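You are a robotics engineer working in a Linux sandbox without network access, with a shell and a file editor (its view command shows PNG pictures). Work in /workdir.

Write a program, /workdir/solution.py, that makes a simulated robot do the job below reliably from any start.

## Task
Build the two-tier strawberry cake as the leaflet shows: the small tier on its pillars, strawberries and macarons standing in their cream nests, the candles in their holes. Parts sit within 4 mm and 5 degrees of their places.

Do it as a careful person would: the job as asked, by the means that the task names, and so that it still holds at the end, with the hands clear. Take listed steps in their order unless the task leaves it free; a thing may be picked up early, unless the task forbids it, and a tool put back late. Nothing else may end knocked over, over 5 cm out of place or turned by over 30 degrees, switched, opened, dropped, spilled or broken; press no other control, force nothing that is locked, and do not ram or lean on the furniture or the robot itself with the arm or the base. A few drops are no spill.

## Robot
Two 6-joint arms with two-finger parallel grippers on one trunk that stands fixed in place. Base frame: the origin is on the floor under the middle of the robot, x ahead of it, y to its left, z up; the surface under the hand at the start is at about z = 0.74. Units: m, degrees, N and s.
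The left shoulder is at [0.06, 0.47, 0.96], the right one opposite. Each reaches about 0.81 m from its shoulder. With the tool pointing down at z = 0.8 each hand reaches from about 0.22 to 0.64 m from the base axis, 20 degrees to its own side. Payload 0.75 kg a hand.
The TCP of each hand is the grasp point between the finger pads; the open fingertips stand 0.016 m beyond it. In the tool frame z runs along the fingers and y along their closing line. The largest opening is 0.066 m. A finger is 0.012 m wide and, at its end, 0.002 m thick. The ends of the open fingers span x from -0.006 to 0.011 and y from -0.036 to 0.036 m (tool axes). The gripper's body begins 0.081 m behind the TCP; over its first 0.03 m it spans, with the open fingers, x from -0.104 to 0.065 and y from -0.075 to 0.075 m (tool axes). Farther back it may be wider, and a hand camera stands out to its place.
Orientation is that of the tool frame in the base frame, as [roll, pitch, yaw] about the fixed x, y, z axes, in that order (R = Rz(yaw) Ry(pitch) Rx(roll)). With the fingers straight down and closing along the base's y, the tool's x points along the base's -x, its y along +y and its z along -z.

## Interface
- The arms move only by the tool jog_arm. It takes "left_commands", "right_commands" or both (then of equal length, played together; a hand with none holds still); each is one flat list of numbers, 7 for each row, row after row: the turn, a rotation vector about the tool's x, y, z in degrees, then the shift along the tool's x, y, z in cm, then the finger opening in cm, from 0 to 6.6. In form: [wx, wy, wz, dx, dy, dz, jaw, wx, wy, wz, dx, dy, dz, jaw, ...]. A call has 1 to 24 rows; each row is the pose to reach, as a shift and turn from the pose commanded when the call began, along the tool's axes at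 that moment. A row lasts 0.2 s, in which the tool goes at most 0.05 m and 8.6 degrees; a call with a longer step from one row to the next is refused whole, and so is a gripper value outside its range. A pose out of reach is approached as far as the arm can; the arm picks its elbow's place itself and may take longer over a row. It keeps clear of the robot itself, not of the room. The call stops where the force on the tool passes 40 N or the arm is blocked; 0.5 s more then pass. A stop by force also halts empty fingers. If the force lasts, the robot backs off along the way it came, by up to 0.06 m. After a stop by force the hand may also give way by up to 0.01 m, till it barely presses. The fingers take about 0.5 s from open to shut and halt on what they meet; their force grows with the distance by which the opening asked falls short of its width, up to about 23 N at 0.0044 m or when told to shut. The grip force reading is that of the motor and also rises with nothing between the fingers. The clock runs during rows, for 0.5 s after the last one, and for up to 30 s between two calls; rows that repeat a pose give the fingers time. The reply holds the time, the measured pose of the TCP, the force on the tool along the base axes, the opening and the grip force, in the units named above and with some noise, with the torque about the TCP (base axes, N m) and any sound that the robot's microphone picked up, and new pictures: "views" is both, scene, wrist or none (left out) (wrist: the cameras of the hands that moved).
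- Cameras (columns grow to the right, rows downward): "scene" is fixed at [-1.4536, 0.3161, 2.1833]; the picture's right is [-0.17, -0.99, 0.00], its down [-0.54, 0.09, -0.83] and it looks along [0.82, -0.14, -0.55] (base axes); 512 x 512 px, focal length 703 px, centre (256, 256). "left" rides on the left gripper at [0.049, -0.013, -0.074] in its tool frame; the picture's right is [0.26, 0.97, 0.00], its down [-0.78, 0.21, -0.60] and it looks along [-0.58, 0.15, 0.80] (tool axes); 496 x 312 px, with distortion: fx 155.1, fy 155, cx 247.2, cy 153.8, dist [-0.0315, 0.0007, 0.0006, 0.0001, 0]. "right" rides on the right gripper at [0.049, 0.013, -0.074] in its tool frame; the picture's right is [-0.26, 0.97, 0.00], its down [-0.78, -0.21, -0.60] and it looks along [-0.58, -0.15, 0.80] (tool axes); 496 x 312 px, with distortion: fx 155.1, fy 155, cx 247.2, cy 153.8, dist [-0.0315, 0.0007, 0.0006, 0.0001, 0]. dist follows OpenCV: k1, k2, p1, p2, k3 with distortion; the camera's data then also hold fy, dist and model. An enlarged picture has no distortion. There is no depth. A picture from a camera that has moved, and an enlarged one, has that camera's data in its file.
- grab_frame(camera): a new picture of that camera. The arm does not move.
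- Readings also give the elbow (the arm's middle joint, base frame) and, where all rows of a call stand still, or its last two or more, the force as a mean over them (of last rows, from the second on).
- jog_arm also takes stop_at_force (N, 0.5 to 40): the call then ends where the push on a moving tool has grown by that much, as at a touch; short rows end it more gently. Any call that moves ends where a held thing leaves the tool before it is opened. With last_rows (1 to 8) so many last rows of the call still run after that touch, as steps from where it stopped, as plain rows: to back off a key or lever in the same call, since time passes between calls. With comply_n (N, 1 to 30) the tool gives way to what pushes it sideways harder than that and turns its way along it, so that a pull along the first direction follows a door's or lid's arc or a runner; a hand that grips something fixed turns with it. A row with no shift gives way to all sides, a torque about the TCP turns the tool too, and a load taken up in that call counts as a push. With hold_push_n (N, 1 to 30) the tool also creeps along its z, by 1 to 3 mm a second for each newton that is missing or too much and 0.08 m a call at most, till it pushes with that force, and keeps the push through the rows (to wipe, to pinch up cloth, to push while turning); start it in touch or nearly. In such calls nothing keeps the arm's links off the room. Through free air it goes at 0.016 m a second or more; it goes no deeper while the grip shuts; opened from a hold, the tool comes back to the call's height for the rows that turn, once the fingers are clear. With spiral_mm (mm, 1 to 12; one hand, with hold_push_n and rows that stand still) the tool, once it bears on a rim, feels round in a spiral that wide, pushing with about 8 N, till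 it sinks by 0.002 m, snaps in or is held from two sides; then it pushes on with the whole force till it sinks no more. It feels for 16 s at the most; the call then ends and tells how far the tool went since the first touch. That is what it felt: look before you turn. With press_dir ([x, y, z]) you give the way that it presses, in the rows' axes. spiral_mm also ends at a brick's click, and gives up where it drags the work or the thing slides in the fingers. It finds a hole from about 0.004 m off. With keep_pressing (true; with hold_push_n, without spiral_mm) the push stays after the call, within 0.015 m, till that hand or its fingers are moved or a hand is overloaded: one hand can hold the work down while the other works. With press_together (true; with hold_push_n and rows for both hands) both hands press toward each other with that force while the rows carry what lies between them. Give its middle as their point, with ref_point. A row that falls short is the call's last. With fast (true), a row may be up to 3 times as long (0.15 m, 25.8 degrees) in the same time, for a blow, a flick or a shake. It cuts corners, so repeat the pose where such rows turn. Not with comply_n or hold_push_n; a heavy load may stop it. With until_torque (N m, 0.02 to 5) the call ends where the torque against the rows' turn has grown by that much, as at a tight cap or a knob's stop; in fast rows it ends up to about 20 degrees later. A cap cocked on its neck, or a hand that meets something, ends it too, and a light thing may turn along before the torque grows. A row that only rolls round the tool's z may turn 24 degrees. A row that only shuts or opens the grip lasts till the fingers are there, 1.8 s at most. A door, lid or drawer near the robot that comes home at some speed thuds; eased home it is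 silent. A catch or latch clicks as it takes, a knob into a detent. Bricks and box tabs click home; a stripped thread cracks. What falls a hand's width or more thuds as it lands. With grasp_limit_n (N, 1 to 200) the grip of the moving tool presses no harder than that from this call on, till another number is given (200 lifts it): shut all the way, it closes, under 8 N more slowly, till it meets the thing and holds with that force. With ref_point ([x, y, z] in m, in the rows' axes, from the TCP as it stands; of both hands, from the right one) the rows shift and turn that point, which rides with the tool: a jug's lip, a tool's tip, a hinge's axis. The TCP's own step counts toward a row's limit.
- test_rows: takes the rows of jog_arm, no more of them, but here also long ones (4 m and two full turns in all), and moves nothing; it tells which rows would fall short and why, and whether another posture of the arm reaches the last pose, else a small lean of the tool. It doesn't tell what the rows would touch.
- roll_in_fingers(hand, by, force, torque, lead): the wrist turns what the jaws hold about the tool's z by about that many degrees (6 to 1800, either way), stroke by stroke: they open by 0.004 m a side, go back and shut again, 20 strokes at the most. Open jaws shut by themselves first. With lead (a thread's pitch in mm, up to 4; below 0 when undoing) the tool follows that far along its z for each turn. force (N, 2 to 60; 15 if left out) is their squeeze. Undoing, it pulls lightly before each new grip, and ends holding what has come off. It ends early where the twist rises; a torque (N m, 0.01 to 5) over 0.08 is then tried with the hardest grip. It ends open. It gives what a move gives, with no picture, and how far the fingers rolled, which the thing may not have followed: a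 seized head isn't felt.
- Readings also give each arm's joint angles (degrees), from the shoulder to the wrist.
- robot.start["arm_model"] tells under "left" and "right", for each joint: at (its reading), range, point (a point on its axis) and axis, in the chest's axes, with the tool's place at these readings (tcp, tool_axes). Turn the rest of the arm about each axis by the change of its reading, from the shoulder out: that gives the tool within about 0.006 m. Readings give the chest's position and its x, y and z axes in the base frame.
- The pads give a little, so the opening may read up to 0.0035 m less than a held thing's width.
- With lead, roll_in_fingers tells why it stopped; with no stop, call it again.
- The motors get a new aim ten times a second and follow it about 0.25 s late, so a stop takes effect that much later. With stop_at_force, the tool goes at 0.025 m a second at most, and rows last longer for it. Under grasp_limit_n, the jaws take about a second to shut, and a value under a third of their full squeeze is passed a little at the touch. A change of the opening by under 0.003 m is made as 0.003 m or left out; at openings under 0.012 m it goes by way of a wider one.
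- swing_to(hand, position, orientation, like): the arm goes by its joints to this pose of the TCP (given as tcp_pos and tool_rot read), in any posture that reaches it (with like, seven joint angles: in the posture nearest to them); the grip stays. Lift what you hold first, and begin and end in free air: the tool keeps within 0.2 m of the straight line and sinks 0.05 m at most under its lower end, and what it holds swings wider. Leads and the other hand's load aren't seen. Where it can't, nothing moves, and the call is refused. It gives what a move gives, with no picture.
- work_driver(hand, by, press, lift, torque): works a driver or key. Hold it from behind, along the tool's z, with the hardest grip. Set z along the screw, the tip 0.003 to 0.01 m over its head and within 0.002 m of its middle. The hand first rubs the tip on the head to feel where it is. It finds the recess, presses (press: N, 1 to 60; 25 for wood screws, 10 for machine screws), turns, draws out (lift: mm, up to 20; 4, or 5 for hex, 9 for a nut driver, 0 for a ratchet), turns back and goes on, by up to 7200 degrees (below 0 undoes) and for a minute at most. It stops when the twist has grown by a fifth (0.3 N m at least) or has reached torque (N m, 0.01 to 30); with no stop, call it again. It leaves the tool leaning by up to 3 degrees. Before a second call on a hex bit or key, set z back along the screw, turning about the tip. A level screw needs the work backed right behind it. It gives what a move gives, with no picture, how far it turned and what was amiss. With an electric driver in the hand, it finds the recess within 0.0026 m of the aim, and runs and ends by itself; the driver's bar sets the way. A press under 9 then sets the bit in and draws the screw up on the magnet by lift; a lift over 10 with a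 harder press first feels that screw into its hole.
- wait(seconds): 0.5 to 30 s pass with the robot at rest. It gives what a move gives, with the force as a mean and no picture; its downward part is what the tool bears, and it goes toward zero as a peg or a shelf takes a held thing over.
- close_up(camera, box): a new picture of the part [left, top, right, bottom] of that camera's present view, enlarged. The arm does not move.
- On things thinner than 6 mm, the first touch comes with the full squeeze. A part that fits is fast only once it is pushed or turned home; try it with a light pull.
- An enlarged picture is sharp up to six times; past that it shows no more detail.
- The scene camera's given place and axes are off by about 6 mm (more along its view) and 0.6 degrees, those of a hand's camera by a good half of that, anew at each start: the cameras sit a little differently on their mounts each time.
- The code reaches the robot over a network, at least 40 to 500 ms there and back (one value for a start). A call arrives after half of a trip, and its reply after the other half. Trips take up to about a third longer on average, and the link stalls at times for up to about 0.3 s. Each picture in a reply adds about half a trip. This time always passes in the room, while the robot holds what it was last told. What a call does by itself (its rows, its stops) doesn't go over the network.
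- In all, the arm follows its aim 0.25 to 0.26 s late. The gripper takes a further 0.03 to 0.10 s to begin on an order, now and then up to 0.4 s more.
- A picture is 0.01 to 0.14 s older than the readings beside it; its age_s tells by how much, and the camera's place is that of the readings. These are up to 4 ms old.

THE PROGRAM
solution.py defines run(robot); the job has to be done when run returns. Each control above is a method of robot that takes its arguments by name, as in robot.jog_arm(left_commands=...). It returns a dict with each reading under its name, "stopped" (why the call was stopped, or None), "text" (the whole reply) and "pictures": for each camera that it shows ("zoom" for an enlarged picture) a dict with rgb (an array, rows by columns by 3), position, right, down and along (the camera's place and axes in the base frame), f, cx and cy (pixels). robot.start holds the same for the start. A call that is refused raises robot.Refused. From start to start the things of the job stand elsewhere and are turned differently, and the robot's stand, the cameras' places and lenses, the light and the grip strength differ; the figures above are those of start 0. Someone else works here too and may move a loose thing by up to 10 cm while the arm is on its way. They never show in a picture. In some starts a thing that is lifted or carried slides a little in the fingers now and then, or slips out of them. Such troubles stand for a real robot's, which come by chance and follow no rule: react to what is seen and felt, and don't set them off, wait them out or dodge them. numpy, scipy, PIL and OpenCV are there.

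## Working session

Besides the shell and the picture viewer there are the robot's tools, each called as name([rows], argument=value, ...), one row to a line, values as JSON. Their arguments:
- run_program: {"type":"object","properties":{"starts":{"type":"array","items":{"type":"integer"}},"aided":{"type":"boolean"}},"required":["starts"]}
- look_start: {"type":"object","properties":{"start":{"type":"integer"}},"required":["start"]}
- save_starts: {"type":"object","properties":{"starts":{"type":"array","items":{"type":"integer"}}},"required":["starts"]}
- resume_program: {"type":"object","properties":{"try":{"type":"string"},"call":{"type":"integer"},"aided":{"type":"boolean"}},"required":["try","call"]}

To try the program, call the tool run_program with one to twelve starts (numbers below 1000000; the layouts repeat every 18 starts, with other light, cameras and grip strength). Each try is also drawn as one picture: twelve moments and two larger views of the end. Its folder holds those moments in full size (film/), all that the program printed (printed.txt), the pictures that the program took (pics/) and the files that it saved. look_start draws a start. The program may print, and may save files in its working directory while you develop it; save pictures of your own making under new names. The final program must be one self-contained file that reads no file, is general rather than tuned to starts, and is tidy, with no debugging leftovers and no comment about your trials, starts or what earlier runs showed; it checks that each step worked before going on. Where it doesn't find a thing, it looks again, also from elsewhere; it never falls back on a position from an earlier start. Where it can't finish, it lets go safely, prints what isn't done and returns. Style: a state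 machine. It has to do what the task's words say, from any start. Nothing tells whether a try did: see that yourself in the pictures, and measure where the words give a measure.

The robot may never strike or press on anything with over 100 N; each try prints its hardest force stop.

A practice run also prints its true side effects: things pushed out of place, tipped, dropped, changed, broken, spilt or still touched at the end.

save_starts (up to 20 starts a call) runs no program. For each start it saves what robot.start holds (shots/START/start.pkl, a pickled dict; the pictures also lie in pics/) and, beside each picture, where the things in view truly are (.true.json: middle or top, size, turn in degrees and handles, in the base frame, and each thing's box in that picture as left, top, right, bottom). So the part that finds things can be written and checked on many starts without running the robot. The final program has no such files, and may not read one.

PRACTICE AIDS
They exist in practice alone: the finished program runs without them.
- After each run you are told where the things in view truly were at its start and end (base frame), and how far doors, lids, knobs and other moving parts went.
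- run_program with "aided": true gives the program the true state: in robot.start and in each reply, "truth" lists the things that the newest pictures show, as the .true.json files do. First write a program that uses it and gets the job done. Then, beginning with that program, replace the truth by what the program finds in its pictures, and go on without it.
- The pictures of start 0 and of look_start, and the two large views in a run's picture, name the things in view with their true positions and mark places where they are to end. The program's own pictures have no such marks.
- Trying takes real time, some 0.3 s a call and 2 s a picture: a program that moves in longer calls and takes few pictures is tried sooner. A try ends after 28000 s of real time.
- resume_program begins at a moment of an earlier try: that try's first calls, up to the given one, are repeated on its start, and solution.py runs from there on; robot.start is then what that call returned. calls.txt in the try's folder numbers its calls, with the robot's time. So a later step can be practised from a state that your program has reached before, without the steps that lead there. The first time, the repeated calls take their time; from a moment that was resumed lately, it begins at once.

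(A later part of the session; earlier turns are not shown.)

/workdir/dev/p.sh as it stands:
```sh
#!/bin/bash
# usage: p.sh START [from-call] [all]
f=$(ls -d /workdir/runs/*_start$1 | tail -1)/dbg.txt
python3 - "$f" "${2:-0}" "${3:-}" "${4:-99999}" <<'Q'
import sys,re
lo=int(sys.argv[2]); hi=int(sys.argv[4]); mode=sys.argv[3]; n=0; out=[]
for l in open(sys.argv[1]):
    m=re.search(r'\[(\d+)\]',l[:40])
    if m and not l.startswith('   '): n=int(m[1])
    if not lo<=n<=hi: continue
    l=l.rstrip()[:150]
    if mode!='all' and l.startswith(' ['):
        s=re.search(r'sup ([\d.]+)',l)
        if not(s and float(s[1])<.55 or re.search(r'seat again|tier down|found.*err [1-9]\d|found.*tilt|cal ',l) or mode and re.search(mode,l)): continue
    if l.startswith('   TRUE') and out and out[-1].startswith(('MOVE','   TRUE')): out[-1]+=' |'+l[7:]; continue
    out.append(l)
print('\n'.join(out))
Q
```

run_program(starts=[28,11,13,14,16,17,24,19], aided=true)

```text
start 28: the program ran to its end; ended at 2670 s after 1139 calls; force stops 0; side effects: none; picture: runs/054_start28/film.png
truly, at the start (base frame, m): large cake tier middle [0.494, -0.039, 0.781], turned -89.0 degrees; small cake tier middle [0.361, -0.377, 0.774], turned 63.0 degrees; cake pillar middle [0.618, -0.233, 0.798], turned -93.0 degrees; cake pillar middle [0.61, -0.389, 0.798], turned -93.0 degrees; birthday candle middle [0.567, -0.216, 0.788], turned -93.0 degrees; birthday candle middle [0.564, -0.262, 0.788], turned -93.0 degrees; birthday candle middle [0.562, -0.308, 0.788], turned -93.0 degrees; birthday candle middle [0.559, -0.354, 0.788], turned -93.0 degrees; birthday candle middle [0.557, -0.4, 0.788], turned -93.0 degrees; hulled strawberry middle [0.731, 0.175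, 0.759], turned 67.0 degrees; hulled strawberry middle [0.458, 0.18, 0.767], turned 85.0 degrees; hulled strawberry middle [0.449, 0.367, 0.767], turned 130.0 degrees; hulled strawberry middle [0.73, 0.254, 0.759], turned -70.0 degrees; hulled strawberry middle [0.331, 0.189, 0.759], turned -128.0 degrees; pistachio macaron middle [0.597, 0.308, 0.764], turned -16.0 degrees; pistachio macaron middle [0.597, 0.256, 0.764], turned -16.0 degrees
truly, at the end (base frame, m): large cake tier middle [0.477, -0.056, 0.781], turned -89.0 degrees; small cake tier middle [0.478, -0.056, 0.892], turned -89.0 degrees; cake pillar middle [0.507, -0.025, 0.818], turned -78.0 degrees; cake pillar middle [0.508, -0.086, 0.818], turned -77.0 degrees; cake pillar middle [0.447, -0.026, 0.818], turned -55.0 degrees; cake pillar middle [0.447, -0.087, 0.818], turned -74.0 degrees; birthday candle middle [0.491, -0.016, 0.942], turned -68.0 degrees; birthday candle middle [0.52, -0.055, 0.942], turned -48.0 degrees; birthday candle middle [0.444, -0.033, 0.942], turned -63.0 degrees; birthday candle middle [0.492, -0.096, 0.942], turned -68.0 degrees; birthday candle middle [0.444, -0.082, 0.942], turned -47.0 degrees; hulled strawberry middle [0.478, -0.056, 0.939], turned 56.0 degrees; hulled strawberry middle [0.417, -0.117, 0.835], turned -143.0 degrees; hulled strawberry middle [0.416, 0.004, 0.835], turned 81.0 degrees; hulled strawberry middle [0.536, 0.006, 0.835], turned -102.0 degrees; hulled strawberry middle [0.537, -0.114, 0.835], turned -104.0 degrees
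The cake is built.

start 11: the program ran to its end; ended at 2185 s after 1085 calls; force stops 0; side effects: none; picture: runs/054_start11/film.png
truly, at the start (base frame, m): large cake tier middle [0.53, -0.061, 0.781], turned -90.0 degrees; small cake tier middle [0.373, -0.322, 0.774], turned 73.0 degrees; cake pillar middle [0.602, -0.249, 0.798], turned -78.0 degrees; cake pillar middle [0.613, -0.3, 0.798], turned -78.0 degrees; cake pillar middle [0.623, -0.351, 0.798], turned -78.0 degrees; birthday candle middle [0.548, -0.246, 0.788], turned -78.0 degrees; birthday candle middle [0.558, -0.291, 0.788], turned -78.0 degrees; birthday candle middle [0.567, -0.336, 0.788], turned -78.0 degrees; hulled strawberry middle [0.319, 0.036, 0.759], turned 71.0 degrees; hulled strawberry middle [0.698, 0.21, 0.759], turned -111.0 degrees; hulled strawberry middle [0.325, -0.088, 0.759], turned -177.0 degrees; hulled strawberry middle [0.472, 0.076, 0.754], turned -7.0 degrees; hulled strawberry middle [0.4, 0.405, 0.759], turned -145.0 degrees; pistachio macaron middle [0.612, 0.307, 0.764], turned -14.0 degrees; pistachio macaron middle [0.607, 0.255, 0.764], turned -14.0 degrees; pistachio macaron middle [0.602, 0.204, 0.764], turned -16.0 degrees
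truly, at the end (base frame, m): large cake tier middle [0.502, -0.079, 0.781], turned -92.0 degrees; small cake tier middle [0.502, -0.078, 0.892], turned -92.0 degrees; cake pillar middle [0.534, -0.05, 0.818], turned -59.0 degrees; cake pillar middle [0.473, -0.047, 0.818], turned -46.0 degrees; cake pillar middle [0.471, -0.108, 0.818], turned -58.0 degrees; birthday candle middle [0.517, -0.039, 0.942], turned -138.0 degrees; birthday candle middle [0.545, -0.081, 0.942], turned -56.0 degrees; birthday candle middle [0.47, -0.052, 0.942], turned -46.0 degrees; birthday candle middle [0.514, -0.119, 0.942], turned -50.0 degrees; birthday candle middle [0.468, -0.102, 0.942], turned -37.0 degrees; hulled strawberry middle [0.439, -0.137, 0.835], turned 43.0 degrees; hulled strawberry middle [0.444, -0.016, 0.835], turned -129.0 degrees; hulled strawberry middle [0.56, -0.141, 0.835], turned -122.0 degrees; hulled strawberry middle [0.503, -0.078, 0.939], turned 94.0 degrees; hulled strawberry middle [0.564, -0.021, 0.835], turned 2.0 degrees; pistachio macaron middle [0.498, -0.168, 0.834], turned 178.0 degrees
The cake is built.

start 13: the program ran to its end; ended at 2577 s after 1187 calls; force stops 0; side effects: none; picture: runs/054_start13/film.png
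truly, at the start (base frame, m): large cake tier middle [0.431, -0.062, 0.781], turned -176.0 degrees; small cake tier middle [0.374, -0.38, 0.774], turned 135.0 degrees; cake pillar middle [0.634, -0.305, 0.798], turned -88.0 degrees; cake pillar middle [0.635, -0.357, 0.798], turned -88.0 degrees; cake pillar middle [0.637, -0.409, 0.798], turned -88.0 degrees; cake pillar middle [0.639, -0.461, 0.798], turned -88.0 degrees; birthday candle middle [0.581, -0.293, 0.788], turned -88.0 degrees; birthday candle middle [0.583, -0.339, 0.788], turned -88.0 degrees; birthday candle middle [0.584, -0.385, 0.788], turned -88.0 degrees; birthday candle middle [0.586, -0.431, 0.788], turned -88.0 degrees; birthday candle middle [0.588, -0.477, 0.788], turned -88.0 degrees; hulled strawberry middle [0.297, 0.163, 0.759], turned 88.0 degrees; hulled strawberry middle [0.687, 0.219, 0.759], turned -130.0 degrees; hulled strawberry middle [0.59, 0.427, 0.759], turned -46.0 degrees; hulled strawberry middle [0.557, 0.221, 0.759], turned 143.0 degrees; hulled strawberry middle [0.353, 0.367, 0.759], turned 114.0 degrees
truly, at the end (base frame, m): large cake tier middle [0.475, -0.061, 0.781], turned -175.0 degrees; small cake tier middle [0.475, -0.062, 0.892], turned -85.0 degrees; cake pillar middle [0.503, -0.029, 0.818], turned -51.0 degrees; cake pillar middle [0.508, -0.089, 0.818], turned -73.0 degrees; cake pillar middle [0.442, -0.034, 0.818], turned -48.0 degrees; cake pillar middle [0.448, -0.095, 0.818], turned -36.0 degrees; birthday candle middle [0.581, -0.293, 0.788], turned -88.0 degrees; birthday candle middle [0.582, -0.339, 0.788], turned -88.0 degrees; birthday candle middle [0.584, -0.385, 0.788], turned -88.0 degrees; birthday candle middle [0.586, -0.431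, 0.788], turned -88.0 degrees; birthday candle middle [0.587, -0.477, 0.788], turned -88.0 degrees; hulled strawberry middle [0.541, -0.116, 0.835], turned 73.0 degrees; hulled strawberry middle [0.422, -0.126, 0.835], turned -104.0 degrees; hulled strawberry middle [0.411, -0.007, 0.835], turned -145.0 degrees; hulled strawberry middle [0.475, -0.062, 0.934], turned -17.0 degrees; hulled strawberry middle [0.53, 0.003, 0.835], turned -152.0 degrees
insert: the macaron does not go into its seat
insert: the macaron cannot be made out in the left hand
slide_tier: a move ended early: stopped in row 18 (right hand): the held thing left the tool; the commanded pose is now the measured one
a strawberry does not sit well
grasp: a move ended early: stopped in row 8 (right hand): the held thing left the tool; the commanded pose is now the measured one
a strawberry has dropped
no way to set a strawberry into its seat
no way to set a strawberry into its seat
no way to set a strawberry into its seat
no way to set a strawberry into its seat
Not done: 1 x strawberry, 5 x candle

start 14: the program ran to its end; ended at 2136 s after 1127 calls; force stops 0; side effects: none; picture: runs/054_start14/film.png
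truly, at the start (base frame, m): large cake tier middle [0.534, 0.006, 0.781], turned -88.0 degrees; small cake tier middle [0.348, -0.299, 0.774], turned 98.0 degrees; cake pillar middle [0.593, -0.228, 0.798], turned -101.0 degrees; cake pillar middle [0.583, -0.279, 0.798], turned -101.0 degrees; cake pillar middle [0.573, -0.33, 0.798], turned -101.0 degrees; cake pillar middle [0.563, -0.381, 0.798], turned -101.0 degrees; birthday candle middle [0.544, -0.205, 0.788], turned -101.0 degrees; birthday candle middle [0.536, -0.25, 0.788], turned -101.0 degrees; birthday candle middle [0.527, -0.295, 0.788], turned -101.0 degrees; birthday candle middle [0.518, -0.34, 0.788], turned -101.0 degrees; birthday candle middle [0.51, -0.385, 0.788], turned -101.0 degrees; hulled strawberry middle [0.444, 0.443, 0.759], turned -146.0 degrees; hulled strawberry middle [0.349, 0.107, 0.759], turned 157.0 degrees; hulled strawberry middle [0.654, 0.195, 0.759], turned 21.0 degrees; hulled strawberry middle [0.553, 0.219, 0.757], turned 88.0 degrees; hulled strawberry middle [0.307, 0.183, 0.759], turned -57.0 degrees
truly, at the end (base frame, m): large cake tier middle [0.51, 0.015, 0.781], turned -86.0 degrees; small cake tier middle [0.511, 0.015, 0.892], turned -86.0 degrees; cake pillar middle [0.539, 0.048, 0.818], turned -7.0 degrees; cake pillar middle [0.543, -0.013, 0.818], turned -52.0 degrees; cake pillar middle [0.478, 0.043, 0.818], turned -53.0 degrees; cake pillar middle [0.482, -0.017, 0.818], turned -73.0 degrees; birthday candle middle [0.521, 0.055, 0.942], turned 8.0 degrees; birthday candle middle [0.553, 0.018, 0.942], turned 15.0 degrees; birthday candle middle [0.475, 0.037, 0.942], turned 4.0 degrees; birthday candle middle [0.527, -0.024, 0.942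], turned -33.0 degrees; birthday candle middle [0.479, -0.012, 0.942], turned -35.0 degrees; hulled strawberry middle [0.565, 0.079, 0.835], turned 9.0 degrees; hulled strawberry middle [0.574, -0.04, 0.835], turned 129.0 degrees; hulled strawberry middle [0.446, 0.07, 0.835], turned 61.0 degrees; hulled strawberry middle [0.511, 0.016, 0.939], turned 93.0 degrees; hulled strawberry middle [0.454, -0.049, 0.835], turned -53.0 degrees
The cake is built.

start 16: the program ran to its end; ended at 2372 s after 1277 calls; force stops 0; side effects: none; picture: runs/054_start16/film.png
truly, at the start (base frame, m): large cake tier middle [0.545, -0.058, 0.781], turned -89.0 degrees; small cake tier middle [0.363, -0.309, 0.774], turned 10.0 degrees; cake pillar middle [0.644, -0.279, 0.798], turned -86.0 degrees; cake pillar middle [0.647, -0.331, 0.798], turned -86.0 degrees; cake pillar middle [0.65, -0.383, 0.798], turned -86.0 degrees; cake pillar middle [0.653, -0.435, 0.798], turned -86.0 degrees; birthday candle middle [0.594, -0.314, 0.788], turned -86.0 degrees; birthday candle middle [0.597, -0.36, 0.788], turned -86.0 degrees; birthday candle middle [0.599, -0.406, 0.788], turned -86.0 degrees; birthday candle middle [0.602, -0.452, 0.788], turned -86.0 degrees; hulled strawberry middle [0.459, 0.309, 0.767], turned -8.0 degrees; hulled strawberry middle [0.69, 0.18, 0.759], turned -94.0 degrees; hulled strawberry middle [0.373, -0.18, 0.759], turned 24.0 degrees; hulled strawberry middle [0.359, 0.092, 0.759], turned 176.0 degrees; hulled strawberry middle [0.73, 0.259, 0.759], turned -94.0 degrees; pistachio macaron middle [0.569, 0.322, 0.764], turned -23.0 degrees
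truly, at the end (base frame, m): large cake tier middle [0.512, -0.06, 0.781], turned -86.0 degrees; small cake tier middle [0.512, -0.06, 0.892], turned -86.0 degrees; cake pillar middle [0.54, -0.028, 0.818], turned -39.0 degrees; cake pillar middle [0.48, -0.032, 0.818], turned -76.0 degrees; cake pillar middle [0.544, -0.089, 0.818], turned -54.0 degrees; cake pillar middle [0.484, -0.093, 0.818], turned -52.0 degrees; birthday candle middle [0.523, -0.02, 0.942], turned -32.0 degrees; birthday candle middle [0.554, -0.058, 0.942], turned -37.0 degrees; birthday candle middle [0.527, -0.1, 0.942], turned -60.0 degrees; birthday candle middle [0.477, -0.038, 0.942], turned -52.0 degrees; birthday candle middle [0.479, -0.088, 0.942], turned -19.0 degrees; hulled strawberry middle [0.568, 0.003, 0.835], turned 113.0 degrees; hulled strawberry middle [0.449, -0.005, 0.835], turned -117.0 degrees; hulled strawberry middle [0.575, -0.117, 0.835], turned -175.0 degrees; hulled strawberry middle [0.456, -0.125, 0.835], turned 154.0 degrees; hulled strawberry middle [0.512, -0.059, 0.939], turned -153.0 degrees
reach: the pillar is not where it was
The cake is built.

start 17: the program ran to its end; ended at 2798 s after 1248 calls; force stops 0; side effects: none; picture: runs/054_start17/film.png
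truly, at the start (base frame, m): large cake tier middle [0.525, -0.039, 0.781], turned -174.0 degrees; small cake tier middle [0.391, -0.41, 0.774], turned 159.0 degrees; cake pillar middle [0.651, -0.289, 0.798], turned -101.0 degrees; cake pillar middle [0.641, -0.34, 0.798], turned -101.0 degrees; cake pillar middle [0.631, -0.391, 0.798], turned -101.0 degrees; cake pillar middle [0.621, -0.442, 0.798], turned -101.0 degrees; birthday candle middle [0.602, -0.265, 0.788], turned -101.0 degrees; birthday candle middle [0.594, -0.31, 0.788], turned -101.0 degrees; birthday candle middle [0.585, -0.355, 0.788], turned -101.0 degrees; birthday candle middle [0.576, -0.4, 0.788], turned -101.0 degrees; birthday candle middle [0.567, -0.446, 0.788], turned -101.0 degrees; hulled strawberry middle [0.297, 0.306, 0.759], turned 103.0 degrees; hulled strawberry middle [0.344, -0.081, 0.759], turned 137.0 degrees; hulled strawberry middle [0.278, 0.176, 0.759], turned 74.0 degrees; hulled strawberry middle [0.503, 0.166, 0.767], turned -142.0 degrees; pistachio macaron middle [0.609, 0.314, 0.764], turned -16.0 degrees
truly, at the end (base frame, m): large cake tier middle [0.494, -0.036, 0.781], turned -178.0 degrees; small cake tier middle [0.494, -0.036, 0.892], turned -87.0 degrees; cake pillar middle [0.523, -0.004, 0.818], turned -54.0 degrees; cake pillar middle [0.525, -0.065, 0.818], turned -77.0 degrees; cake pillar middle [0.462, -0.007, 0.818], turned -77.0 degrees; cake pillar middle [0.465, -0.067, 0.818], turned -77.0 degrees; birthday candle middle [0.506, 0.005, 0.942], turned -45.0 degrees; birthday candle middle [0.537, -0.034, 0.942], turned -40.0 degrees; birthday candle middle [0.46, -0.013, 0.942], turned -65.0 degrees; birthday candle middle [0.509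, -0.075, 0.942], turned -69.0 degrees; birthday candle middle [0.462, -0.062, 0.942], turned -28.0 degrees; hulled strawberry middle [0.432, 0.023, 0.835], turned -28.0 degrees; hulled strawberry middle [0.556, -0.092, 0.835], turned -167.0 degrees; hulled strawberry middle [0.495, -0.037, 0.939], turned -74.0 degrees; hulled strawberry middle [0.436, -0.097, 0.835], turned -81.0 degrees; hulled strawberry middle [0.551, 0.026, 0.835], turned -82.0 degrees
slide_tier: a move ended early: stopped in row 17 (right hand): the held thing left the tool; the commanded pose is now the measured one
The cake is built.

start 24: the program ran to its end; ended at 2137 s after 1060 calls; force stops 0; side effects: none; picture: runs/054_start24/film.png
truly, at the start (base frame, m): large cake tier middle [0.434, -0.007, 0.781], turned -93.0 degrees; small cake tier middle [0.43, -0.303, 0.774], turned -157.0 degrees; cake pillar middle [0.624, -0.229, 0.798], turned -91.0 degrees; cake pillar middle [0.624, -0.281, 0.798], turned -91.0 degrees; cake pillar middle [0.623, -0.333, 0.798], turned -91.0 degrees; cake pillar middle [0.623, -0.385, 0.798], turned -91.0 degrees; birthday candle middle [0.573, -0.215, 0.788], turned -91.0 degrees; birthday candle middle [0.572, -0.261, 0.788], turned -91.0 degrees; birthday candle middle [0.572, -0.307, 0.788], turned -91.0 degrees; birthday candle middle [0.571, -0.353, 0.788], turned -91.0 degrees; birthday candle middle [0.571, -0.399, 0.788], turned -91.0 degrees; hulled strawberry middle [0.324, 0.399, 0.759], turned -176.0 degrees; hulled strawberry middle [0.392, 0.136, 0.754], turned 165.0 degrees; hulled strawberry middle [0.625, 0.417, 0.759], turned -60.0 degrees; hulled strawberry middle [0.533, 0.409, 0.759], turned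 120.0 degrees; hulled strawberry middle [0.649, 0.272, 0.759], turned 12.0 degrees
truly, at the end (base frame, m): large cake tier middle [0.435, -0.007, 0.781], turned -93.0 degrees; small cake tier middle [0.435, -0.007, 0.892], turned -93.0 degrees; cake pillar middle [0.467, 0.022, 0.818], turned -59.0 degrees; cake pillar middle [0.463, -0.039, 0.818], turned -59.0 degrees; cake pillar middle [0.403, -0.035, 0.818], turned -59.0 degrees; cake pillar middle [0.406, 0.025, 0.818], turned -40.0 degrees; birthday candle middle [0.45, 0.032, 0.942], turned -50.0 degrees; birthday candle middle [0.477, -0.009, 0.942], turned -42.0 degrees; birthday candle middle [0.402, 0.019, 0.942], turned -50.0 degrees; birthday candle middle [0.446, -0.048, 0.942], turned -62.0 degrees; birthday candle middle [0.4, -0.03, 0.942], turned -8.0 degrees; hulled strawberry middle [0.379, 0.057, 0.835], turned 146.0 degrees; hulled strawberry middle [0.436, -0.008, 0.939], turned -59.0 degrees; hulled strawberry middle [0.372, -0.063, 0.835], turned -72.0 degrees; hulled strawberry middle [0.499, 0.049, 0.835], turned 15.0 degrees; hulled strawberry middle [0.492, -0.071, 0.835], turned 5.0 degrees
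The cake is built.

start 19: the program ran to its end; ended at 3778 s after 1629 calls; force stops 0; side effects: none; picture: runs/054_start19/film.png
truly, at the start (base frame, m): large cake tier middle [0.546, -0.052, 0.781], turned -88.0 degrees; small cake tier middle [0.38, -0.361, 0.774], turned -150.0 degrees; cake pillar middle [0.639, -0.255, 0.798], turned -91.0 degrees; cake pillar middle [0.638, -0.307, 0.798], turned -91.0 degrees; cake pillar middle [0.637, -0.359, 0.798], turned -91.0 degrees; cake pillar middle [0.637, -0.411, 0.798], turned -91.0 degrees; birthday candle middle [0.588, -0.24, 0.788], turned -91.0 degrees; birthday candle middle [0.587, -0.286, 0.788], turned -91.0 degrees; birthday candle middle [0.586, -0.332, 0.788], turned -91.0 degrees; birthday candle middle [0.585, -0.378, 0.788], turned -91.0 degrees; hulled strawberry middle [0.721, 0.277, 0.759], turned -52.0 degrees; hulled strawberry middle [0.325, -0.043, 0.759], turned -151.0 degrees; hulled strawberry middle [0.289, 0.304, 0.759], turned -52.0 degrees; hulled strawberry middle [0.445, 0.088, 0.754], turned -176.0 degrees; pistachio macaron middle [0.606, 0.292, 0.764], turned -36.0 degrees; pistachio macaron middle [0.607, 0.24, 0.764], turned -36.0 degrees
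truly, at the end (base frame, m): large cake tier middle [0.515, -0.055, 0.781], turned -85.0 degrees; small cake tier middle [0.516, -0.055, 0.892], turned -84.0 degrees; cake pillar middle [0.548, -0.082, 0.818], turned -58.0 degrees; cake pillar middle [0.482, -0.028, 0.818], turned -50.0 degrees; cake pillar middle [0.488, -0.088, 0.818], turned -49.0 degrees; birthday candle middle [0.525, -0.014, 0.942], turned -52.0 degrees; birthday candle middle [0.558, -0.051, 0.942], turned -50.0 degrees; birthday candle middle [0.48, -0.035, 0.942], turned -61.0 degrees; birthday candle middle [0.533, -0.094, 0.942], turned -65.0 degrees; birthday candle middle [0.485, -0.084, 0.942], turned -61.0 degrees; hulled strawberry middle [0.515, -0.054, 0.939], turned -107.0 degrees; hulled strawberry middle [0.449, -0.001, 0.835], turned -104.0 degrees; hulled strawberry middle [0.58, -0.109, 0.835], turned -178.0 degrees; hulled strawberry middle [0.569, 0.01, 0.835], turned 103.0 degrees; hulled strawberry middle [0.46, -0.121, 0.835], turned -168.0 degrees; pistachio macaron middle [0.524, -0.143, 0.834], turned -174.0 degrees
insert: the large tier is not where it was
insert: the large tier is not where it was
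insert: the large tier is not where it was
no way to set a macaron into its seat
slide_tier: a move ended early: stopped in row 18 (right hand): the held thing left the tool; the commanded pose is now the measured one
take_tier: the small tier is not where it was
slide_tier: a move ended early: stopped in row 15 (right hand): the held thing left the tool; the commanded pose is now the measured one
inspect: the small tier is not where it was
locate: the right camera has no place to look from
inspect: the small tier is not where it was
locate: the right camera has no place to look from
locate: the right camera has no place to look from
the small tier is lost
survey: the small tier is nowhere to be seen
locate: the small tier is nowhere to be seen
locate: the small tier is nowhere to be seen
the small tier is lost
survey: the small tier is nowhere to be seen
Not done: 1 x small tier
```

```bash
cd /workdir; dev/p.sh 13 440 | cut -c1-190 | grep -v "^>locate\|^>choose_haul\|^>recover \|found" | head -60
```

```text
   TRUE [-0.8  1.3 -0.2] 0
MOVE [478] t946 macaron left c5.0 (590,307,763) -> (335,-68,822) tilt 0/14
MOVE [520] t1029 macaron right c4.4 (335,-68,833) -> (429,-150,822) tilt 0/0
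MOVE [549] t1082 macaron left c2.1 (590,255,763) -> (510,-56,822) tilt 0/37
TROUBLE [572] insert the macaron does not go into its seat ['insert', 'lower']
>recover_held [572] t1127
TROUBLE [580] insert the macaron cannot be made out in the left hand ['insert', 'line_up', 'measure_grip']
>recover_held [580] t1136
MOVE [609] t1177 macaron left c0.7 (589,203,764) -> (335,-68,822) tilt 7/14
MOVE [641] t1237 macaron left c0.4 (589,151,764) -> (416,26,822) tilt 14/0
>inspect [678] t1309
HAUL [695] t1342 large tier c0.4 (422,-61,4°) (502,-61,4°)  [('left', 38), ('right', 30)]
HAUL [721] t1449 small tier c6.4 (364,-378,134°) (335,-324,-78°) (305,-180,-78°) (310,-179,-85°)  [('right', 0)]
   !! 732 jog_arm stopped in row 18 (right hand): the held thing left the tool; the commanded pose is now the measured one []
TROUBLE [732] slide_tier a move ended early: stopped in row 18 (right hand): the held thing left the tool; the commanded pose is now the measured one 
 [743] small sup 0.07 [177 175] [13 11] [  -1.1    1.4   -2.4    0.2   -0.1 -128.2]
 [749] small sup 0.07 [173 177 180 173 180] [12 11 12 11 15] [ -1.1   0.7  -3.9  -0.2  -0.2 -63.7]
HAUL [755] t1540 small tier c4.7 (311,-242,-83°) (311,-242,-83°) (295,140,-100°) (295,140,-100°) seat [('left', 37), ('right', 8)]
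HAUL [793] t1643 large tier c0.2 (501,-62,5°) (462,-61,5°)  [('left', 38), ('right', 30)]
>inspect [820] t1723
 [847] seat again sup 0.96 [58 53 51] [56 50 50] [ 0.4 -1.5  0.6  0.5  0.3  0. ]
HAUL [847] t1779 small tier c3.7 (296,142,-100°) (296,142,-100°) (466,-61,-85°) (466,-61,-85°) seat [('left', 30), ('right', 7)]
 [875] tier down [0. 0. 0.] [ 1.4  0.4 14.1]
 [879] tier down [1.  0.3 0. ] [ 0.4 -1.6 14.5]
 [887] tier down [ 1.2 -0.8  0. ] [ 0.5 -0.6 16.5]
 [905] seat again sup 0.74 [ 96 169 144] [ 58 114 129] [-0.2  0.2  0.  -0.5 -0.6 -0.1]
>examine [905] t1931
MOVE [916] t1965 strawberry left c1.1 (544,221,761) -> (466,-60,926) tilt 37/38
 [921] near sup 0.46 [71] [33] [ 1.2 -1.1 -0.   2.3  0.9  0.3]
 [922] near sup 0.44 [71] [31] [ 0.7 -1.1 -0.9  1.7 -0.4  0.3]
 [936] grip sup 0.53 [54 34] [24 23] [ 1.2  0.5 -1.4 -0.   0.   0. ]
 [944] grip sup 0.51 [55 37] [26 21] [ 0.1 -0.4  1.3  0.   0.  -0. ]
 [965] seat again sup 0.54 [36 47 42] [17 22 28] [ -0.4  -1.4  -2.    8.1 -12.8  -5.8]
   TRUE [ 5.2 -7.2 -1.1] 80
MOVE [965] t2062 strawberry right c1.5 (465,-62,937) -> (466,-60,926) tilt 30/15
 [967] near sup 0.45 [42] [19] [-2.  -2.   0.8 -0.1  0.4 -0.1]
 [968] near sup 0.33 [39] [13] [ 1.9  0.3 -0.8 -0.8 -0.8 -1.2]
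   !! 972 jog_arm stopped in row 8 (right hand): the held thing left the tool; the commanded pose is now the measured one []
TROUBLE [972] grasp a move ended early: stopped in row 8 (right hand): the held thing left the tool; the commanded pose is now the measured one ['gras
>recover_held [972] t2083
>search [975] t2089
>examine [987] t2112
>survey [994] t2149
 [1059] seat again sup 0.76 [ 98 111  47] [91 74 30] [-0.7 -0.3  0.4  0.2  0.2  0.6]
>survey [1059] t2270
 [1121] seat again sup 0.76 [110  95 112] [75 74 91] [-0.8 -0.3  0.4 -0.1 -0.1 -0.1]
>survey [1121] t2402
 [1186] seat again sup 0.77 [105 111 120] [91 79 90] [-0.4 -0.1  0.4  0.  -0.1  0.1]
>finish [1186] t2543
   TRUE [ 0. -1. -2.] 0 0.0 | [ 0.2 -0.3 -0. ] 0 | [ 0.3 -0.8 -0. ] 0 | [ 0.7 -1.2 -0. ] 0 | [-0.2 -0.7 -0. ] 0 | [ 1.1 -0.1 -0.2] 0 | [ 1.9 -0.1 -0.2] 0 | [ 0.1 -0.9 -0.2] 0 | [ 0.9 -0.9 -0
real 2288 cpu 337 sim 2577.1 {'swing_to': array([4. , 1.9]), 'jog_arm': array([ 688., 1622.]), 'close_up': array([495., 259.])}
```

```bash
cd /workdir; dev/p.sh 19 500 | cut -c1-170 | grep -v "^>locate\|^>choose_haul\|^>recover\|found" | head -120
```

```text
   TRUE [-0.2  0.  -0.2] 0
>examine [537] t1284
MOVE [546] t1310 strawberry left c0.6 (645,376,758) -> (481,1,821) tilt 23/22 | [-0.  -0.2 -0.2] 0
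HAUL [586] t1395 large tier c0.1 (543,-57,1°) (493,-86,1°)  [('left', 38), ('right', 30)]
MOVE [612] t1481 macaron left c5.1 (606,287,764) -> (410,-86,821) tilt 0/30 | [ 1. -0. -0.] 90
MOVE [651] t1563 macaron right c4.4 (410,-86,832) -> (500,-172,821) tilt 0/0 | [ 1. -1. -0.] 90
MOVE [682] t1631 macaron left c6.2 (607,235,764) -> (410,-86,821) tilt 7/30 | [ 91. -87.  -0.] 90
MOVE [729] t1731 macaron right c5.4 (410,-86,832) -> (586,-83,821) tilt 0/37 | [-86. -91.  -0.] 90
MOVE [769] t1820 macaron left c0.8 (608,183,764) -> (410,-86,821) tilt 30/30 | [ 90. -87.  -0.] 90
MOVE [800] t1883 macaron right c4.8 (410,-86,832) -> (496,4,821) tilt 0/30
>survey [840] t1983
MOVE [899] t2100 macaron right c4.8 (496,4,832) -> (410,-86,821) tilt 30/0 | [ 90.  -87.3  -0. ] 90
MOVE [960] t2234 macaron left c0.9 (609,131,763) -> (496,4,821) tilt 30/30
 [995] anchor right sup 0.54 [82] [44] [-1.3 -1.7  1.5  0.2  0.2 -0.2]
   TRUE [   3.7 -177.    -0. ] 90
HAUL [995] t2312 large tier c0.1 (497,-84,1°) (513,-56,1°)  [('left', 38), ('right', 30)]
>inspect [1023] t2402
HAUL [1039] t2436 small tier c2.9 (374,-364,-150°) (342,-348,-82°) (323,-200,-82°) (325,-199,-85°)  [('right', 22)]
   !! 1050 jog_arm stopped in row 18 (right hand): the held thing left the tool; the commanded pose is now the measured one []
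TROUBLE [1050] slide_tier a move ended early: stopped in row 18 (right hand): the held thing left the tool; the commanded pose is now the measured one
 [1059] small sup 0.09 [165 172] [14 16] [  -1.3   -1.7    3.6    0.1    0.2 -178.1]
 [1065] small sup 0.08 [168 172 173 164 181] [11 11 11 15 19] [  2.1  -4.9  -0.    0.6  -0.9 173.8]
HAUL [1071] t2526 small tier c4.0 (329,-273,-85°) (329,-273,-85°) (511,-59,-85°) (511,-59,-85°) seat [('left', 45), ('right', 38)]
 [1075] near sup 0.02 [131] [3] [ 0.1 -1.  -0.3  0.1  0.1 -2.2]
 [1076] near sup 0.01 [130] [1] [1.4 0.2 0.2 0.  0.  0. ]
TROUBLE [1076] take_tier the small tier is not where it was ['take_tier', 'take_tier', 'come_near']
 [1082] small sup 0.01 [172 164] [3 2] [ -2.1  -0.3   0.5  -0.    0.  172.4]
 [1089] small sup 0.02 [173 164 174 178 173] [2 3 3 3 6] [  1.9   3.3  -3.3   0.1  -0.1 169.5]
HAUL [1095] t2582 small tier c2.9 (374,-363,-83°) (365,-366,-65°) (299,-222,-65°) (310,-219,-85°)  [('right', 7)]
   !! 1103 jog_arm stopped in row 15 (right hand): the held thing left the tool; the commanded pose is now the measured one []
TROUBLE [1103] slide_tier a move ended early: stopped in row 15 (right hand): the held thing left the tool; the commanded pose is now the measured one
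 [1114] small sup 0.09 [176 173] [16 15] [ 2.1 -6.4 -0.2  0.  -0.  27.9]
 [1120] small sup 0.06 [171 175 176 157 173] [11  6 14  8 12] [  -0.6   -3.4    1.6   -0.2    0.1 -130.5]
HAUL [1126] t2664 small tier c4.0 (336,-313,-68°) (338,-312,-63°) (291,-216,-63°) (280,-219,-85°)  [('right', 30)]
HAUL [1144] t2724 small tier c3.1 (282,-225,-85°) (282,-225,-85°) (511,-59,-85°) (511,-59,-85°) seat [('left', 30), ('right', 30)]
 [1170] tier down [0. 0. 0.] [ 0.9 -0.2 13.5]
 [1188] seat again sup 0.68 [167 143 158] [103 105 110] [-0.   0.4 -0.1  0.7  0.6  0.3]
>examine [1188] t2842
MOVE [1199] t2876 strawberry left c0.9 (721,272,758) -> (512,-59,926) tilt 46/44 | [-0.2  1.2  0.9] 0
MOVE [1235] t2961 candle right c0.1 (584,-245,787) -> (522,-18,919) tilt 30/29 | [-0.5  0.3  1.1] 0
MOVE [1273] t3047 candle right c0.1 (583,-290,788) -> (554,-55,919) tilt 30/29 | [-0.1  0.4  0.9] 0
MOVE [1309] t3128 candle right c0.1 (582,-337,788) -> (476,-37,920) tilt 21/22 | [ 0.8 -0.2 -0.2] 0
MOVE [1353] t3225 candle right c0.1 (581,-382,787) -> (529,-97,918) tilt 21/22 | [ 0.2 -0.1  1.2] 0
MOVE [1397] t3323 candle right c0.1 (580,-429,787) -> (481,-87,919) tilt 22/22 | [ 0.3 -1.   0.5] 0
>inspect [1435] t3410
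 [1446] anchor left sup 0.30 [53] [16] [-1.   0.7  0.3  0.1  0.5 -0. ]
 [1447] anchor left sup 0.30 [53] [16] [-1.1  0.7  0.2  0.2  0.5 -0. ]
TROUBLE [1447] inspect the small tier is not where it was ['inspect', 'inspect_cake', 'anchor']
TROUBLE [1451] locate the right camera has no place to look from ['locate', 'check_seat', 'lookouts', 'post']
 [1462] seat again sup 0.93 [43 40 40] [39 39 36] [ 0.2 -0.4 -0.1  0.2  0.4  0.4]
>inspect [1462] t3461
 [1468] anchor left sup 0.41 [49] [20] [-0.2  1.5 -0.1  0.4  0.4 -0.1]
 [1473] anchor left sup 0.52 [48] [25] [ 1.3 -0.9 -0.5  0.5 -0.2  0.5]
 [1479] anchor right sup 0.27 [48] [13] [-0.4 -1.5  2.6 -0.3  0.1  0. ]
 [1480] anchor right sup 0.23 [52] [12] [-0.7 -1.6  2.6 -0.3  0.2  0. ]
TROUBLE [1480] inspect the small tier is not where it was ['inspect', 'inspect_cake', 'anchor']
TROUBLE [1491] locate the right camera has no place to look from ['locate', 'check_seat', 'lookouts', 'post']
TROUBLE [1491] locate the right camera has no place to look from ['locate', 'check_seat', 'lookouts', 'post']
>survey [1491] t3515
TROUBLE [1544] survey the small tier is nowhere to be seen ['survey', 'survey', 'find_small_tier']
 [1552] small sup 0.05 [172 174] [ 7 10] [   5.4   -2.     1.1    0.1    0.1 -145.4]
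 [1558] small sup 0.05 [172 178 174 174 183] [ 7 12 12  6  6] [   2.7   -3.1    3.    -0.     0.2 -145. ]
TROUBLE [1558] locate the small tier is nowhere to be seen ['locate', 'locate_small_tier', 'find_small_tier']
 [1564] small sup 0.07 [173 174] [16  9] [ -0.7   2.   -1.5  -0.1  -0.1 134.1]
 [1570] small sup 0.05 [174 172 172 173 178] [11  3 12  8  9] [ 0.9 -1.1  0.5  0.  -0.1 41.1]
TROUBLE [1570] locate the small tier is nowhere to be seen ['locate', 'locate_small_tier', 'find_small_tier']
>survey [1570] t3664
TROUBLE [1628] survey the small tier is nowhere to be seen ['survey', 'survey', 'find_small_tier']
>finish [1628] t3772
   TRUE [ 96.7 -80.4  -0. ] 90 | [ 1.4 -0.3 -0. ] 90 | [ 0.3  0.4 -0. ] 90 | [ 0.4  0.1 -0. ] 0 | [ 0.1  0.6 -0. ] 0 | [-0.1 -0.6 -0. ] 0 | [ 0.6 -0.1 -0. ] 0 | [-0.1  0.
real 3027 cpu 276 sim 3777.6 {'swing_to': array([4. , 2.3]), 'jog_arm': array([ 961. , 2244.3]), 'close_up': array([664. , 434.1])}
```

```bash
cd /workdir; ls; wc -l src/*.py solution.py; ls dev | tr '\n' ' '; cat dev/build.sh; cat dev/e0.py; cat dev/p.sh
```

```text
dev
pics
runs
shots
solution.py
src
start0
   122 src/10_geometry.py
   268 src/20_arm.py
   187 src/30_vision.py
   212 src/40_shapes.py
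   130 src/50_calibration.py
   249 src/55_world.py
   137 src/60_search.py
   205 src/65_looking.py
   183 src/70_planning.py
   249 src/80_handling.py
   356 src/85_hauling.py
   340 src/90_builder.py
  2748 solution.py
  5386 total
__pycache__ base.py build.sh c.py cal2.pkl devtools.py e0.py e1.py e2.py e3.py e4.py e5.py e6.py e7.py ed.py f.py fing.py fit.py fit2.py fit3.py fit4.py fric.py g.py id.py id2.py kin0.py lib.py lib_old.py m2.png m3.png mk.py mont.py off.py p.sh s.py sc0.png sc1.png sc2.png sight.pkl src_v1 sub.py sum.py sum2.py t.py t10.py t11.py t12.py t13.py t14.py t2.py t20.py t21.py t22.py t23.py t24.py t3.py t30.py t31.py t32.py t33.py t34.py t35.py t36.py t37.py t38.py t39.py t4.py t40.py t41.py t42.py t43.py t44.py t45.py t5.py t6.py t7.py t8.py t9.py tr.py v.py #!/bin/bash
# usage: dev/build.sh [experiment.py]  -> solution.py
cd /workdir; python3 - "$@" <<'P'
import glob,sys
parts=[open(f).read().strip('\n') for f in sorted(glob.glob('src/*.py'))]
lib='\n\n\n'.join(parts)+'\n'
open('dev/lib.py','w').write(lib)
if len(sys.argv)>1: lib+='\n\n'+open('dev/devtools.py').read()+'\n\n'+open(sys.argv[1]).read()
open('solution.py','w').write(lib); compile(lib,'solution.py','exec')
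P
MOST_TROUBLES=14
#!/bin/bash
# usage: p.sh START [from-call] [all]
f=$(ls -d /workdir/runs/*_start$1 | tail -1)/dbg.txt
python3 - "$f" "${2:-0}" "${3:-}" "${4:-99999}" <<'Q'
import sys,re
lo=int(sys.argv[2]); hi=int(sys.argv[4]); mode=sys.argv[3]; n=0; out=[]
for l in open(sys.argv[1]):
    m=re.search(r'\[(\d+)\]',l[:40])
    if m and not l.startswith('   '): n=int(m[1])
    if not lo<=n<=hi: continue
    l=l.rstrip()[:150]
    if mode!='all' and l.startswith(' ['):
        s=re.search(r'sup ([\d.]+)',l)
        if not(s and float(s[1])<.55 or re.search(r'seat again|tier down|found.*err [1-9]\d|found.*tilt|cal ',l) or mode and re.search(mode,l)): continue
    if l.startswith('   TRUE') and out and out[-1].startswith(('MOVE','   TRUE')): out[-1]+=' |'+l[7:]; continue
    out.append(l)
print('\n'.join(out))
Q
```

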